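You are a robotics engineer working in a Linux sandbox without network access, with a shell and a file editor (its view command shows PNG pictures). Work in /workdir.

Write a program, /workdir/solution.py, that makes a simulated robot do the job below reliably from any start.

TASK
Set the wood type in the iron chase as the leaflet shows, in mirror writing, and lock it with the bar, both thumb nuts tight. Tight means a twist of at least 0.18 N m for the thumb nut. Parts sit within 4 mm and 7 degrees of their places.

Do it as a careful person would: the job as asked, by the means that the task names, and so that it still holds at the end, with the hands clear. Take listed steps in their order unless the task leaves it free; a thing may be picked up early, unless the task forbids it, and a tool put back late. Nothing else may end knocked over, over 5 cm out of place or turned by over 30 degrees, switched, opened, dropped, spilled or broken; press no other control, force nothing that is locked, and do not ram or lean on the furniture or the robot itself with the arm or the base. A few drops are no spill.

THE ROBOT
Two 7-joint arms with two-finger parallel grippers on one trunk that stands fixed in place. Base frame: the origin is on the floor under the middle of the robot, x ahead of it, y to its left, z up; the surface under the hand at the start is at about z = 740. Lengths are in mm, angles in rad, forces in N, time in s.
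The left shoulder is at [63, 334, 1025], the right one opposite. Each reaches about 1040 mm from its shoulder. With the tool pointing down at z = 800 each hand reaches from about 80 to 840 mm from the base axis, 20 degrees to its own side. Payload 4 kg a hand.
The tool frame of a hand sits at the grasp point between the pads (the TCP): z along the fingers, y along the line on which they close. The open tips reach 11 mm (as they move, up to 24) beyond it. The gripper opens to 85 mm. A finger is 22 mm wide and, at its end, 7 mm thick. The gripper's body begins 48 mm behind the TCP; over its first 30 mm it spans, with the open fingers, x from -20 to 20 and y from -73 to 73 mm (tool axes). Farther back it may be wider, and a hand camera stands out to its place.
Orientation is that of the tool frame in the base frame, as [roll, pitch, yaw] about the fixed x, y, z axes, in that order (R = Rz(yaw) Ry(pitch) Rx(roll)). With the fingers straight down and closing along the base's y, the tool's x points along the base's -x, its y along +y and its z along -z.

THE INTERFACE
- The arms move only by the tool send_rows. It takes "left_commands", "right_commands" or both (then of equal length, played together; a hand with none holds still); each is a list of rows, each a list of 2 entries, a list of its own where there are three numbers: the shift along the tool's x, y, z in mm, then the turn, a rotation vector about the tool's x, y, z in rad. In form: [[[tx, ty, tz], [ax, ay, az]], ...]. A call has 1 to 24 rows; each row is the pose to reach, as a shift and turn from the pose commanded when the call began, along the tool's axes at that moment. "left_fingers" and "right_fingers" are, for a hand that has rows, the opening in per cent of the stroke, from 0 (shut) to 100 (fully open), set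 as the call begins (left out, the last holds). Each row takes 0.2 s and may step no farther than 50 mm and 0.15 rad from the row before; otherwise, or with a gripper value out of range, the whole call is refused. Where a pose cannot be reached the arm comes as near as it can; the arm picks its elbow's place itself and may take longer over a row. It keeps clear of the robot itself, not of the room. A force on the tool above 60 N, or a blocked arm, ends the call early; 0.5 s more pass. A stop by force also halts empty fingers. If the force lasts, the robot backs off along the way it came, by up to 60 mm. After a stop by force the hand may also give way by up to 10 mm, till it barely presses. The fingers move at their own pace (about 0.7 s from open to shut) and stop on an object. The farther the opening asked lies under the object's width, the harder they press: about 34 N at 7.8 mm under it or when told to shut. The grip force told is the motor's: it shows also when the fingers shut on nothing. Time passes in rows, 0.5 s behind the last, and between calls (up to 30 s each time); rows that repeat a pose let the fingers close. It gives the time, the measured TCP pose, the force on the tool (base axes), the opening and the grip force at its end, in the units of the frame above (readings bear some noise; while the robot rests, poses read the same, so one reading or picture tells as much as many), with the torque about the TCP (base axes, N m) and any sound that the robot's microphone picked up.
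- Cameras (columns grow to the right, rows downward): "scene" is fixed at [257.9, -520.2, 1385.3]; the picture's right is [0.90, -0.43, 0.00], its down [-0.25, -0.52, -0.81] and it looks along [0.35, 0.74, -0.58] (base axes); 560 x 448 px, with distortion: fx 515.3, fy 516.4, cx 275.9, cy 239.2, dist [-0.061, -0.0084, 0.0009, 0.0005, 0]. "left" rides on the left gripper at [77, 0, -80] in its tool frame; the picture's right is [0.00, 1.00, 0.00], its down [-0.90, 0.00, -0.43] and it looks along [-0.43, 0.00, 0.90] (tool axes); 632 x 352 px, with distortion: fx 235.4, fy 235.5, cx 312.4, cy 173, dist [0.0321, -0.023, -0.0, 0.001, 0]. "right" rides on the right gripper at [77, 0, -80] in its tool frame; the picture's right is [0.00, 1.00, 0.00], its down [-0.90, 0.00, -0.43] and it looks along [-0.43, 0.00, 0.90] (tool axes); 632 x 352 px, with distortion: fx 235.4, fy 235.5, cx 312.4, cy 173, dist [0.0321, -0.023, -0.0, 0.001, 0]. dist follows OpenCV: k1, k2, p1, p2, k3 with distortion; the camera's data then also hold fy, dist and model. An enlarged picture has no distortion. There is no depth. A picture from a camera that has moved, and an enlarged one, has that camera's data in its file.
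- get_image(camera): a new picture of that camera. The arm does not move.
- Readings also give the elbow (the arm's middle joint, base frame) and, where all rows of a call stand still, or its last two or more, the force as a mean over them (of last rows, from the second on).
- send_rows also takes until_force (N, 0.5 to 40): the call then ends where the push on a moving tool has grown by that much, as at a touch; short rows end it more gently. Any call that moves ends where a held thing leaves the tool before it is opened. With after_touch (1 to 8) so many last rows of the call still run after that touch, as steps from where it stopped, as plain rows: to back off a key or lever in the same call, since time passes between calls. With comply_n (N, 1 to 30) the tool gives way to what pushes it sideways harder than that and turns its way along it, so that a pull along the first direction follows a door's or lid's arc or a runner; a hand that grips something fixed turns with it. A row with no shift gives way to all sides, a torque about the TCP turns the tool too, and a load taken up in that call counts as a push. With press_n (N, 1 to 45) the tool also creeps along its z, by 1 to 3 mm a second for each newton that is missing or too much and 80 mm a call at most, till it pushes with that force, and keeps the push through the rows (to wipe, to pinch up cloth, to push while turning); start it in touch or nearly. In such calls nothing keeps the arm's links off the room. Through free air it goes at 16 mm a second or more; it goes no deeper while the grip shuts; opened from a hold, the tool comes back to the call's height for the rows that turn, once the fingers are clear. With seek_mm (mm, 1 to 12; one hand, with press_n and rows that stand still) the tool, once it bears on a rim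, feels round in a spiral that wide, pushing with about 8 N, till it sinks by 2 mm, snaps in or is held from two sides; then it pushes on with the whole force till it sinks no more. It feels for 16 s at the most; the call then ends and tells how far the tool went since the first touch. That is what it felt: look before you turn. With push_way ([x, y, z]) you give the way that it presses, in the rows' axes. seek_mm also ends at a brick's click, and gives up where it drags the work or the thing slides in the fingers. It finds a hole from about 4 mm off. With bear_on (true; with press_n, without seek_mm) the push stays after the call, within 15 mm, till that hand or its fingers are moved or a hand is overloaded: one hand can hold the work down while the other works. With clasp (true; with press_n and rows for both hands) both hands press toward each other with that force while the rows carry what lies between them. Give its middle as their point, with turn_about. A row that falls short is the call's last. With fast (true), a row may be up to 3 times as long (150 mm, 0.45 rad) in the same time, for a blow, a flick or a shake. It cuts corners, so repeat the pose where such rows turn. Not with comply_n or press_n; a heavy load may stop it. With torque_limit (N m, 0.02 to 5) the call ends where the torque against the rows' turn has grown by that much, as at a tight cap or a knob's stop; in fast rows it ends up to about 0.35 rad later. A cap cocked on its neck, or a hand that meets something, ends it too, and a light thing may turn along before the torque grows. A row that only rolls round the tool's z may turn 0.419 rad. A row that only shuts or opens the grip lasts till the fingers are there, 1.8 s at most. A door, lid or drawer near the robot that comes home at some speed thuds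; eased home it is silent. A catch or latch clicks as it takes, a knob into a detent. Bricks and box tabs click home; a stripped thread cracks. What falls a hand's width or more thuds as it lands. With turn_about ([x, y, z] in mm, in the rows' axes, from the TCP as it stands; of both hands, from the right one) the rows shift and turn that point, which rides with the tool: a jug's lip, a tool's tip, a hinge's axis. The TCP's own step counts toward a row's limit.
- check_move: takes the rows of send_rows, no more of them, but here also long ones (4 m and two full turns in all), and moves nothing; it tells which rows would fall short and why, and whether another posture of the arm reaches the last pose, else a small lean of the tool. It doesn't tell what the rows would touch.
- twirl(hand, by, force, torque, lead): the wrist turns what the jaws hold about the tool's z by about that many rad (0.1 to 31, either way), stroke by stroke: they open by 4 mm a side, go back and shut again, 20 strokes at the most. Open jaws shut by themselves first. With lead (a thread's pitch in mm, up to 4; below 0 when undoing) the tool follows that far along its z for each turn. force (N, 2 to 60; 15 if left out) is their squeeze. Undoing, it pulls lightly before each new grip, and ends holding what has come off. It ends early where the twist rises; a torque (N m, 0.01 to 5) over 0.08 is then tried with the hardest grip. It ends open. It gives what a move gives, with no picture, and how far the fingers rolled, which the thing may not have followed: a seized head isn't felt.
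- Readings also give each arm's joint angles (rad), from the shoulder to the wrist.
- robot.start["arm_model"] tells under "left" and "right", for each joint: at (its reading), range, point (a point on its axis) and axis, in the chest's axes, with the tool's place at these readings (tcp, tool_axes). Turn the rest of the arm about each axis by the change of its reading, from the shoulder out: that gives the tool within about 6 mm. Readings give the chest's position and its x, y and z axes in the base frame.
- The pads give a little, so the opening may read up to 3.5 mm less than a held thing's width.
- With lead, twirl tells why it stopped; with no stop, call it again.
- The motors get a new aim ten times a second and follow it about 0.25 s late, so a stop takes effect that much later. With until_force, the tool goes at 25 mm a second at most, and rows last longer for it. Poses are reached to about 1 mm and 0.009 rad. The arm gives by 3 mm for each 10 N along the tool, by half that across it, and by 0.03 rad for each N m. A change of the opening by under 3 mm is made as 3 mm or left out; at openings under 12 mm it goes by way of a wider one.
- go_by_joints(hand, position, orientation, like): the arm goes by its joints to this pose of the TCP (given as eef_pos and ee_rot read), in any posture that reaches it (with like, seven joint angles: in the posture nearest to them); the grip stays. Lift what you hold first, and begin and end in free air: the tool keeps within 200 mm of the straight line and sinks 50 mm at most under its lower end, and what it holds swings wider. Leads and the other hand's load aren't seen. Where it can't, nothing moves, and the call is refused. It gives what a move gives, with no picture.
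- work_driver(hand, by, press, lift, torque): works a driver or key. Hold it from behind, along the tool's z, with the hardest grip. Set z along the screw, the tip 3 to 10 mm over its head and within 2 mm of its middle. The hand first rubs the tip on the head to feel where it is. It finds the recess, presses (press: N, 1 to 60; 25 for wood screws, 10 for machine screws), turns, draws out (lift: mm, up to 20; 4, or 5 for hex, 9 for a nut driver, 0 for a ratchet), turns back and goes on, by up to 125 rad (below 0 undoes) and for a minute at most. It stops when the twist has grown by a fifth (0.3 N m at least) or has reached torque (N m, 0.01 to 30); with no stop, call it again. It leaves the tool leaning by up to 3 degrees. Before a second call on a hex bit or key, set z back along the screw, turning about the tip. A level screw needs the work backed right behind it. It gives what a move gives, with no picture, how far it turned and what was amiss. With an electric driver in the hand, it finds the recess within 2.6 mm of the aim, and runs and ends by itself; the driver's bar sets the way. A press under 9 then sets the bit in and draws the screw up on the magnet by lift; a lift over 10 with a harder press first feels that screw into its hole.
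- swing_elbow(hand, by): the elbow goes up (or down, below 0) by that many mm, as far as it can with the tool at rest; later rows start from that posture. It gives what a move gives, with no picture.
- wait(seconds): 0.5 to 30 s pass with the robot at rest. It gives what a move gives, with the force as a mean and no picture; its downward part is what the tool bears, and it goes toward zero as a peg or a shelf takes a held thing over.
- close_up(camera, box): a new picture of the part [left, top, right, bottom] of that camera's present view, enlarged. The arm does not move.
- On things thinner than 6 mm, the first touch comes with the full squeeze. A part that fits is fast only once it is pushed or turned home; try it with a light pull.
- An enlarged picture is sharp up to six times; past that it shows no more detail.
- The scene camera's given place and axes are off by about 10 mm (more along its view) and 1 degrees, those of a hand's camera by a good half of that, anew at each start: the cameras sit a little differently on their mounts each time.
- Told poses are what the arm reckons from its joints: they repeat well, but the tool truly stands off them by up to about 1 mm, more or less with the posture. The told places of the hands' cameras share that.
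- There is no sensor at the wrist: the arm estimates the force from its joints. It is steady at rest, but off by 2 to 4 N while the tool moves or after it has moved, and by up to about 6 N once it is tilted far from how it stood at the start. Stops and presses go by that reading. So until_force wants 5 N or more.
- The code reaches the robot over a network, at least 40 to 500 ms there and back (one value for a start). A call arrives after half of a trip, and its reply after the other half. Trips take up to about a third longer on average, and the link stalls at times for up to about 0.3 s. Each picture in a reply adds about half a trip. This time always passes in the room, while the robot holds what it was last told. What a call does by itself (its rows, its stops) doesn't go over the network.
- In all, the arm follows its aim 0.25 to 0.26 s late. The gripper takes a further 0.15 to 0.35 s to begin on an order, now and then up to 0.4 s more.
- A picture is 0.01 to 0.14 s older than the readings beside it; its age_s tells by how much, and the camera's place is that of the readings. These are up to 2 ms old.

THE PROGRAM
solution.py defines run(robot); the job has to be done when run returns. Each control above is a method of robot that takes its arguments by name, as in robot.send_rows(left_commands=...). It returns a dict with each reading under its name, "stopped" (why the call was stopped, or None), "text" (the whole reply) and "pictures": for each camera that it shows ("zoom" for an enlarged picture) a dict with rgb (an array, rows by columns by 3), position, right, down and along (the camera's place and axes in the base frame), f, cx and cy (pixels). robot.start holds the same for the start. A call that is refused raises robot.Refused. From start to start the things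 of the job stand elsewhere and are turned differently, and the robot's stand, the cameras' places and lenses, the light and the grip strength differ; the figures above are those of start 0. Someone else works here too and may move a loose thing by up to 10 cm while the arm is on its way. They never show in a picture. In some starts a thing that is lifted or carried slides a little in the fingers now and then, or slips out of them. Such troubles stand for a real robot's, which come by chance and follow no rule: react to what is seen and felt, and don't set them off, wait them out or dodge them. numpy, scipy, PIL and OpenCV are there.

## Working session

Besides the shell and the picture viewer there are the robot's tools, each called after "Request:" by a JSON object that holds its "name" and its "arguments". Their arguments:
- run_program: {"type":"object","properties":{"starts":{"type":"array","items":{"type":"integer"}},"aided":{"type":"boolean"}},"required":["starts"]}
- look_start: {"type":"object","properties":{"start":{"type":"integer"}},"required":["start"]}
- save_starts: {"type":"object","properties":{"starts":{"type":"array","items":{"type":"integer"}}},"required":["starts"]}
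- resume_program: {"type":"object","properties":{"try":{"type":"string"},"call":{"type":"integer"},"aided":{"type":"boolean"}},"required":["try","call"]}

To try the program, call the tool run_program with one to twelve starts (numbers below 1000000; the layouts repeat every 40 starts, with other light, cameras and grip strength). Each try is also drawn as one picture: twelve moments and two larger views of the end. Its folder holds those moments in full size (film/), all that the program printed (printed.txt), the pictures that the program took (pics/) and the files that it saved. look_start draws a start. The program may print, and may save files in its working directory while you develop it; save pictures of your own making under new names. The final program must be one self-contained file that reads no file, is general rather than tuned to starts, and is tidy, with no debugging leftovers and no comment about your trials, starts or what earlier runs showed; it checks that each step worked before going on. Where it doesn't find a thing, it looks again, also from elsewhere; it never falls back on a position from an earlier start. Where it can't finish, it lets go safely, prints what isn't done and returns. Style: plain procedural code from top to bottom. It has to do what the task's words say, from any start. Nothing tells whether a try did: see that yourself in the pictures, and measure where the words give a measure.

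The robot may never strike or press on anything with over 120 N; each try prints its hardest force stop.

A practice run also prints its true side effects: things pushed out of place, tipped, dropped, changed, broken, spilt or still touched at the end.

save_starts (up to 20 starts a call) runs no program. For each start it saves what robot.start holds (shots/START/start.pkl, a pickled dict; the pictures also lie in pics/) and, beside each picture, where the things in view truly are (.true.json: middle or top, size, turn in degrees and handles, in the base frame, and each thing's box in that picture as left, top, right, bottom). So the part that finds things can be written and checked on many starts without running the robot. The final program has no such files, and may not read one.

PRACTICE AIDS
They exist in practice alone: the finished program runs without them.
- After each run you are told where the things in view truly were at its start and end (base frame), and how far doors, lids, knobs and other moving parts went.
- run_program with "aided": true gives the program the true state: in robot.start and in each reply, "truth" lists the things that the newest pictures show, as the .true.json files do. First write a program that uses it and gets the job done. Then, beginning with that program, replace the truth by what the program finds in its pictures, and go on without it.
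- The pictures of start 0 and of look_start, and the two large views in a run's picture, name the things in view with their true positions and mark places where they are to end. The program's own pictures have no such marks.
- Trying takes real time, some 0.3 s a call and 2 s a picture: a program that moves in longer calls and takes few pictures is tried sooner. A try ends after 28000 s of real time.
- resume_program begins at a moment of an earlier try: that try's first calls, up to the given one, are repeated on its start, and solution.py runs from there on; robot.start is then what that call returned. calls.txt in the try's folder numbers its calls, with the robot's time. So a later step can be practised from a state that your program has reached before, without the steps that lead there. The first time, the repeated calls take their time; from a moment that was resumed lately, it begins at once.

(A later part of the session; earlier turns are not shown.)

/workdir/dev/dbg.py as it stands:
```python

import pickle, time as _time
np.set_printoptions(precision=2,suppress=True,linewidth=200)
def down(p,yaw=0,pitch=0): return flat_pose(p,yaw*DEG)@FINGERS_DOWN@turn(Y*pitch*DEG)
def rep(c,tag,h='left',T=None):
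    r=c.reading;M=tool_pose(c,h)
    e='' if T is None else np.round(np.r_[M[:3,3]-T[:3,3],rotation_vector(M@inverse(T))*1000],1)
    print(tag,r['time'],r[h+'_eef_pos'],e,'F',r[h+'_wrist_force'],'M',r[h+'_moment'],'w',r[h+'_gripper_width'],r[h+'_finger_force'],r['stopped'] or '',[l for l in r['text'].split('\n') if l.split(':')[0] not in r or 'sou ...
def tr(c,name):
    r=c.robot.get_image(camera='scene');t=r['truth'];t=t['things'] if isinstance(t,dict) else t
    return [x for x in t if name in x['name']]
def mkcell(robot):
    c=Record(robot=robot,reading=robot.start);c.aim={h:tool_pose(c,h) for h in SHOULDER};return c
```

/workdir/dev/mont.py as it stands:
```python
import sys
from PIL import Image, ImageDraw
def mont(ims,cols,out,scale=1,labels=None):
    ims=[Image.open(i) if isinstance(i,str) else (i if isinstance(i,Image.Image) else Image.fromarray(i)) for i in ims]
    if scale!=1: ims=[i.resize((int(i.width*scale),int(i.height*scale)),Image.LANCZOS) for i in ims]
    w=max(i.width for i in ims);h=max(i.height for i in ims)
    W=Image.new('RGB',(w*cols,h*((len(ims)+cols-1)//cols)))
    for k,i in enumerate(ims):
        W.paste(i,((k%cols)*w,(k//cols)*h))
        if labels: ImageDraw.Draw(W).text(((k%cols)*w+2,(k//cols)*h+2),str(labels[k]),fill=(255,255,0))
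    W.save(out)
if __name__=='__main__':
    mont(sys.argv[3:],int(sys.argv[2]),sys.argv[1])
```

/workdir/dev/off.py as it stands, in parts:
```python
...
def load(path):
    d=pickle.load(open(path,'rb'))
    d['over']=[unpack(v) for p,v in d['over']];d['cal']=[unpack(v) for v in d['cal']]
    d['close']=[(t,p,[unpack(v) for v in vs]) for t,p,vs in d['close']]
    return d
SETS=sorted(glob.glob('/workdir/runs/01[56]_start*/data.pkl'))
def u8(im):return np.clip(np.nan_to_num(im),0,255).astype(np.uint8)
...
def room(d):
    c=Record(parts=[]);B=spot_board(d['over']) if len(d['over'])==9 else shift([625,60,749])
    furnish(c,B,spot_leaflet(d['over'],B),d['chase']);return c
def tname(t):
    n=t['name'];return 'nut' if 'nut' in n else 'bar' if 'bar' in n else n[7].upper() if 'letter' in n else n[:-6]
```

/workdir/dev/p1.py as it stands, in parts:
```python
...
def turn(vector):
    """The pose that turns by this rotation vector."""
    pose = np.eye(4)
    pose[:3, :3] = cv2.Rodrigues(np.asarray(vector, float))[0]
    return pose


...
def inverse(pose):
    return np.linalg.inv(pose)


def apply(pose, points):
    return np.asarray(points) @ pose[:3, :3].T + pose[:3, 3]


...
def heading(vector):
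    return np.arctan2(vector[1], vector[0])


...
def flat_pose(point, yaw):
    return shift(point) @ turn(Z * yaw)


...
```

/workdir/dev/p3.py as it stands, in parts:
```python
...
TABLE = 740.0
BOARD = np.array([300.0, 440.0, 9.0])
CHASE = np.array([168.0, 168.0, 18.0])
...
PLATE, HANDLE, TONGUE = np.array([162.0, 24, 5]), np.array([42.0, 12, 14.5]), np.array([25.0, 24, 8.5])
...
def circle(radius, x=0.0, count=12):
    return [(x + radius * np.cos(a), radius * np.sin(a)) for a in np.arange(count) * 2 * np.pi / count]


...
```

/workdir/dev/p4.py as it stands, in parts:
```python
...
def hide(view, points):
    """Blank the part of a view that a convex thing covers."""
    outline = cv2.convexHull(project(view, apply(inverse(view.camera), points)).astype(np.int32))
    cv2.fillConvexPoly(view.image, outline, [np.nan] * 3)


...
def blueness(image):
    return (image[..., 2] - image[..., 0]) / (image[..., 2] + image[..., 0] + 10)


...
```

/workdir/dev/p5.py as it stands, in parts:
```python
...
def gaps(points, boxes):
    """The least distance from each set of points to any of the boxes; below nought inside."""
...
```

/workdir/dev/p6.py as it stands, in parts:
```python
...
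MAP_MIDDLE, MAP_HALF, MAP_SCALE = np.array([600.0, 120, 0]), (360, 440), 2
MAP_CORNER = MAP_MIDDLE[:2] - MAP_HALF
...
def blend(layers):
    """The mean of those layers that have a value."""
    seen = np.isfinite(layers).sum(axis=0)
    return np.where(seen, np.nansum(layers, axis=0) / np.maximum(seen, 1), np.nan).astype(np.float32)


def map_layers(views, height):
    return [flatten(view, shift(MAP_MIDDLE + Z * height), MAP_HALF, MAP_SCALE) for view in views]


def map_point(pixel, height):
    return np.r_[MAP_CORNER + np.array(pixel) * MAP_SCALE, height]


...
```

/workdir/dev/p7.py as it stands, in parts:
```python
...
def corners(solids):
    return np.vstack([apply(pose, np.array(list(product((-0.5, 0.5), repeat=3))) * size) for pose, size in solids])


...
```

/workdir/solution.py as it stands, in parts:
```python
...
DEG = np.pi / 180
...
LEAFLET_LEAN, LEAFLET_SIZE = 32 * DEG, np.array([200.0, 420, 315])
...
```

View /workdir/pics/m.png

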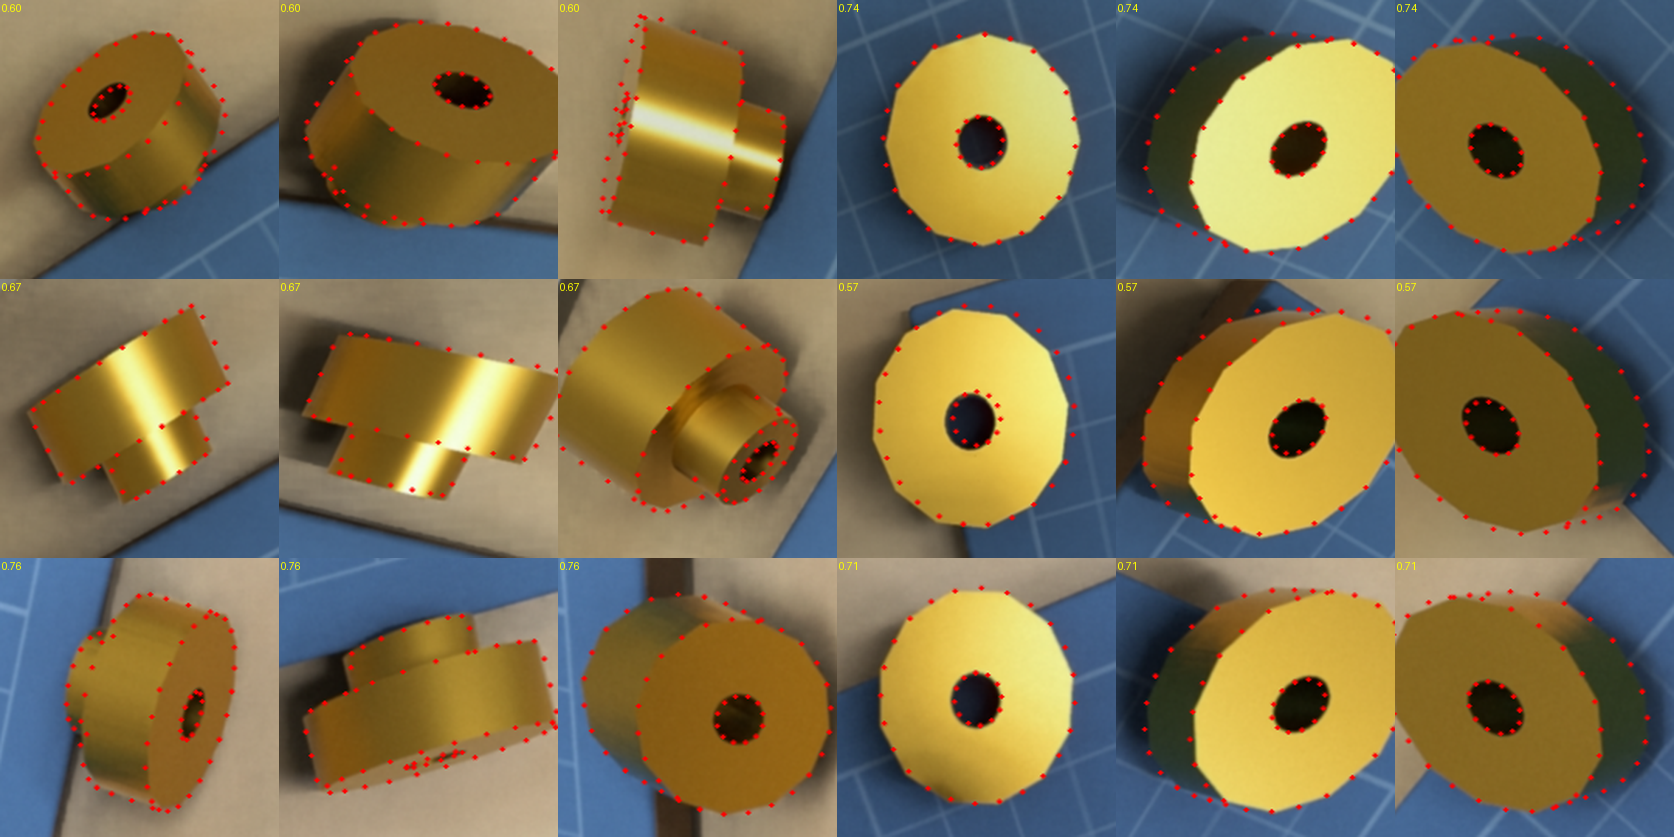

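View /workdir/pics/m2.png

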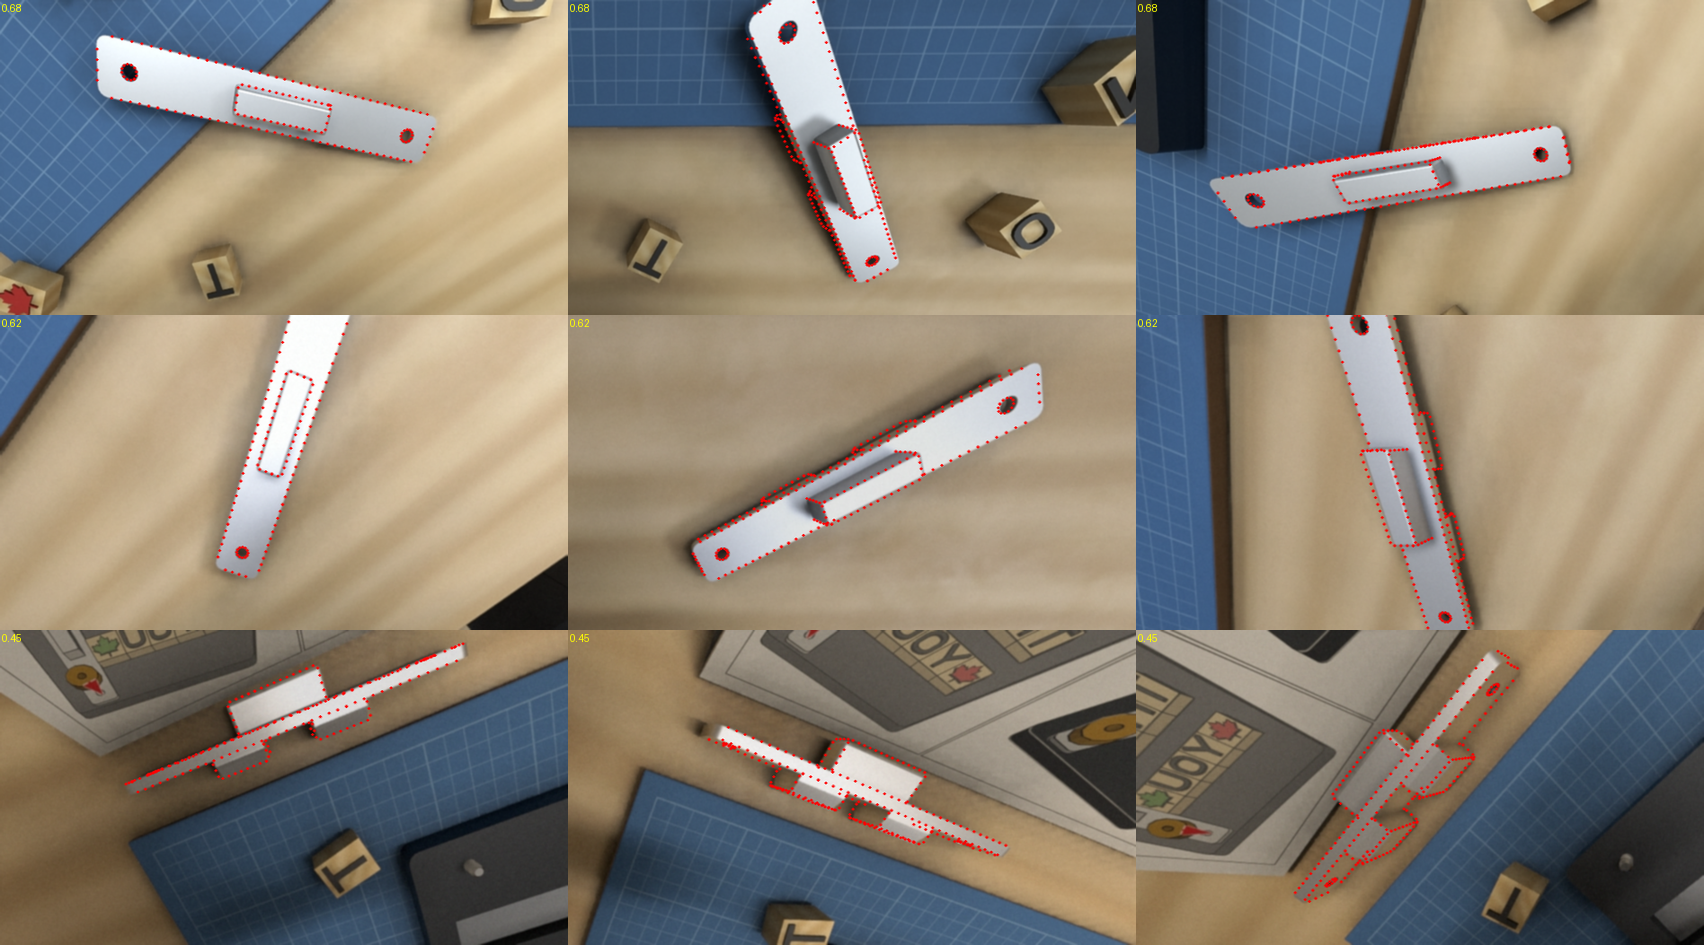

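```bash
cd /workdir; cat >> dev/p7.py <<'E'


def oddness(cell, views):
    """A map of how much each spot differs from the bare table, board or chase."""
    grid = np.dstack(np.meshgrid(*[np.arange(-half, half + 1, MAP_SCALE) for half in MAP_HALF], [0])) + MAP_MIDDLE
    board, chase = [abs(apply(inverse(pose), grid))[..., :2] for pose in (cell.board, cell.chase)]
    on_table = (gaps(grid[:, :, None] + Z * (TABLE + 4), cell.fixtures[1:]) > 7) & (grid[..., 0] > NEAREST)
    on_board = (board < BOARD[:2] / 2 - 5).all(axis=2) & (chase.max(axis=2) > CHASE[0] / 2 + 9)
    on_chase = chase.max(axis=2) < CHASE[0] / 2 - 9
    depth, width, slant = LEAFLET_SIZE
    leaflet = apply(cell.leaflet @ turn(Y * LEAFLET_LEAN), list(product([0], (-width, 8), (0, slant))))
    layers = []
    for view in views:
        view = Record(**{**vars(view), "image": view.image.copy()})
        hide(view, leaflet)
        image, = map_layers([view], TABLE + 10)
        seen, tint = np.isfinite(image).all(axis=2), blueness(image)
        layer = np.full(seen.shape, np.nan)
        if (seen & on_table).any():
            nearest = distance_transform_edt(~(seen & on_table), return_indices=True)[1]
            wood = np.uint8(np.log1p(image[tuple(nearest)] / 25) * 100)
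            contrast = np.linalg.norm(np.float32(wood) - cv2.medianBlur(wood, 33), axis=2) / 100
            layer[seen & on_table] = contrast[seen & on_table] - 0.05
        for surface in (seen & on_board, seen & on_chase):
            if surface.any():
                layer[surface] = 1.3 * (np.median(tint[surface]) - tint[surface]) - 0.05
        layers.append(np.clip(layer, 0, 0.35))
    return blend(layers)


def smoothed(odd, kernel):
    """Weighted means over a map with holes."""
    weight = cv2.filter2D(np.float32(np.isfinite(odd)), -1, kernel, borderType=cv2.BORDER_CONSTANT)
    return cv2.filter2D(np.nan_to_num(odd), -1, kernel, borderType=cv2.BORDER_CONSTANT) / np.maximum(weight, 0.7 * kernel.sum())


def erase(odd, points, margin):
    outline = cv2.convexHull(np.int32(np.round((points[:, :2] - MAP_CORNER) / MAP_SCALE)))
    cv2.fillConvexPoly(odd, outline, 0)
    cv2.polylines(odd, [outline], True, 0, int(2 * margin / MAP_SCALE))


def oddest(odd, length, yaws):
    """The place and way where a stripe of this length lies on the oddest ground: (how odd, pose)."""
    reach = int(length / 2 / MAP_SCALE) + 8
    grid = np.dstack(np.meshgrid(*[np.arange(-reach, reach + 1) * MAP_SCALE] * 2))
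    options = []
    for yaw in yaws:
        x, y = abs(grid @ turn(Z * yaw)[:2, :2]).transpose(2, 0, 1)
        kernel = np.exp(-(np.maximum(x - length / 2, 0) ** 2 + y ** 2) / (2 * 6.5 ** 2))
        _, score, _, pixel = cv2.minMaxLoc(smoothed(odd, np.float32(kernel)))
        options.append((score, flat_pose(map_point(pixel, TABLE + 15), yaw)))
    return max(options, key=lambda option: option[0])
E
sed -i 's/^MAP_CORNER = .*/&\nNEAREST = 300.0                  # no hand works nearer to the trunk/' dev/p6.py
cat > dev/t1.py <<'E'
exec(open('/workdir/dev/off.py').read())
ims=[]
for s in SETS[2:]:
    d=load(s);c=room(d);t0=time.time()
    o=oddness(c,d['over']);im=cv2.applyColorMap(u8(o*255/0.35),cv2.COLORMAP_TURBO)[...,::-1].copy();im[np.isnan(o)]=0
    T=[t for t,p,v in d['close']];bar=[t for t in T if tname(t)=='bar'][0]
    sc,p=oddest(o,150,np.arange(0,180,3)*DEG)
    print(s[-16:-9],'bar %.2f'%sc,(p[:2,3]-bar['centre'][:2]),round((heading(p[:3,0])/DEG-bar['yaw'])%180-90),end=' ')
    erase(o,corners([(flat_pose(bar['centre'],(bar['yaw']+90)*DEG),PLATE)]),9)
    print('next %.2f'%oddest(o,150,np.arange(0,180,3)*DEG)[0],end=' ')
    T.remove(bar)
    for k in range(15):
        sc,p=oddest(o,0,[0]);e=[np.linalg.norm(p[:2,3]-t['centre'][:2]) for t in T]
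        if e and min(e)<16:
            t=T.pop(np.argmin(e));print('%.2f/%d'%(sc,min(e)),end=' ');erase(o,corners([(flat_pose(t['centre'],t['yaw']*DEG),(22,26,22))]),9)
        else:print('[%.2f]'%sc,end=' ');erase(o,corners([(p,(10,10,10))]),9);cv2.circle(im,tuple(np.int32((p[:2,3]-MAP_CORNER)/2)),8,(255,255,255))
    print(len(T),round(time.time()-t0,1))
    ims.append(im)
mont(ims,4,'pics/m.png',1.1)
E
python3 dev/t1.py
```

```text
_start1 bar 0.30 [1. 0.] 0 next 0.19 0.34/2 0.34/0 0.34/1 0.33/1 0.33/1 0.33/2 0.32/2 0.27/15 0.23/4 0.22/10 0.22/8 0.21/7 [0.20] [0.20] [0.19] 0 3.0
start14 bar 0.27 [-1.  0.] 0 next 0.22 0.35/5 0.33/0 0.32/2 0.31/1 0.31/1 [0.29] 0.28/13 0.26/15 0.26/11 0.25/6 0.23/8 0.22/8 0.18/9 [0.14] [0.11] 0 2.9
start17 bar 0.28 [0. 2.] -2 next 0.17 0.34/2 0.33/2 0.33/1 0.33/1 0.31/3 0.31/9 0.27/13 0.26/11 0.24/9 0.23/11 0.23/7 0.22/1 [0.14] [0.14] [0.11] 0 3.0
start21 bar 0.24 [-2. -1.] 2 next 0.22 0.34/4 0.34/6 0.33/3 0.33/2 0.33/2 0.31/4 0.29/12 0.29/12 0.28/7 0.26/13 0.25/11 0.23/7 [0.15] [0.13] [0.10] 0 3.2
start26 bar 0.27 [3. 5.] -3 next 0.18 0.34/1 0.34/1 0.34/3 0.33/1 0.33/1 0.32/3 0.32/1 0.32/0 0.30/5 0.29/3 0.29/4 0.25/7 [0.18] [0.11] [0.09] 0 3.1
start29 bar 0.28 [-3. -2.] 1 next 0.14 0.34/2 0.33/1 0.33/1 0.33/1 0.32/1 0.32/3 0.31/3 0.31/2 0.29/13 0.27/7 0.25/10 0.25/13 [0.15] [0.14] [0.14] 0 3.2
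_start4 bar 0.26 [-1. -1.] -4 next 0.17 0.34/5 0.34/2 0.33/1 0.33/1 0.30/1 0.28/10 0.28/6 0.28/15 0.27/15 0.23/11 0.21/13 0.21/4 [0.15] [0.11] [0.11] 0 2.7
_start6 bar 0.21 [0. 3.] -2 next 0.19 0.34/11 0.34/1 0.34/0 0.33/3 0.33/0 0.33/2 0.32/3 0.32/1 0.28/13 0.25/7 0.23/14 0.23/9 [0.14] [0.11] [0.10] 0 2.7
```

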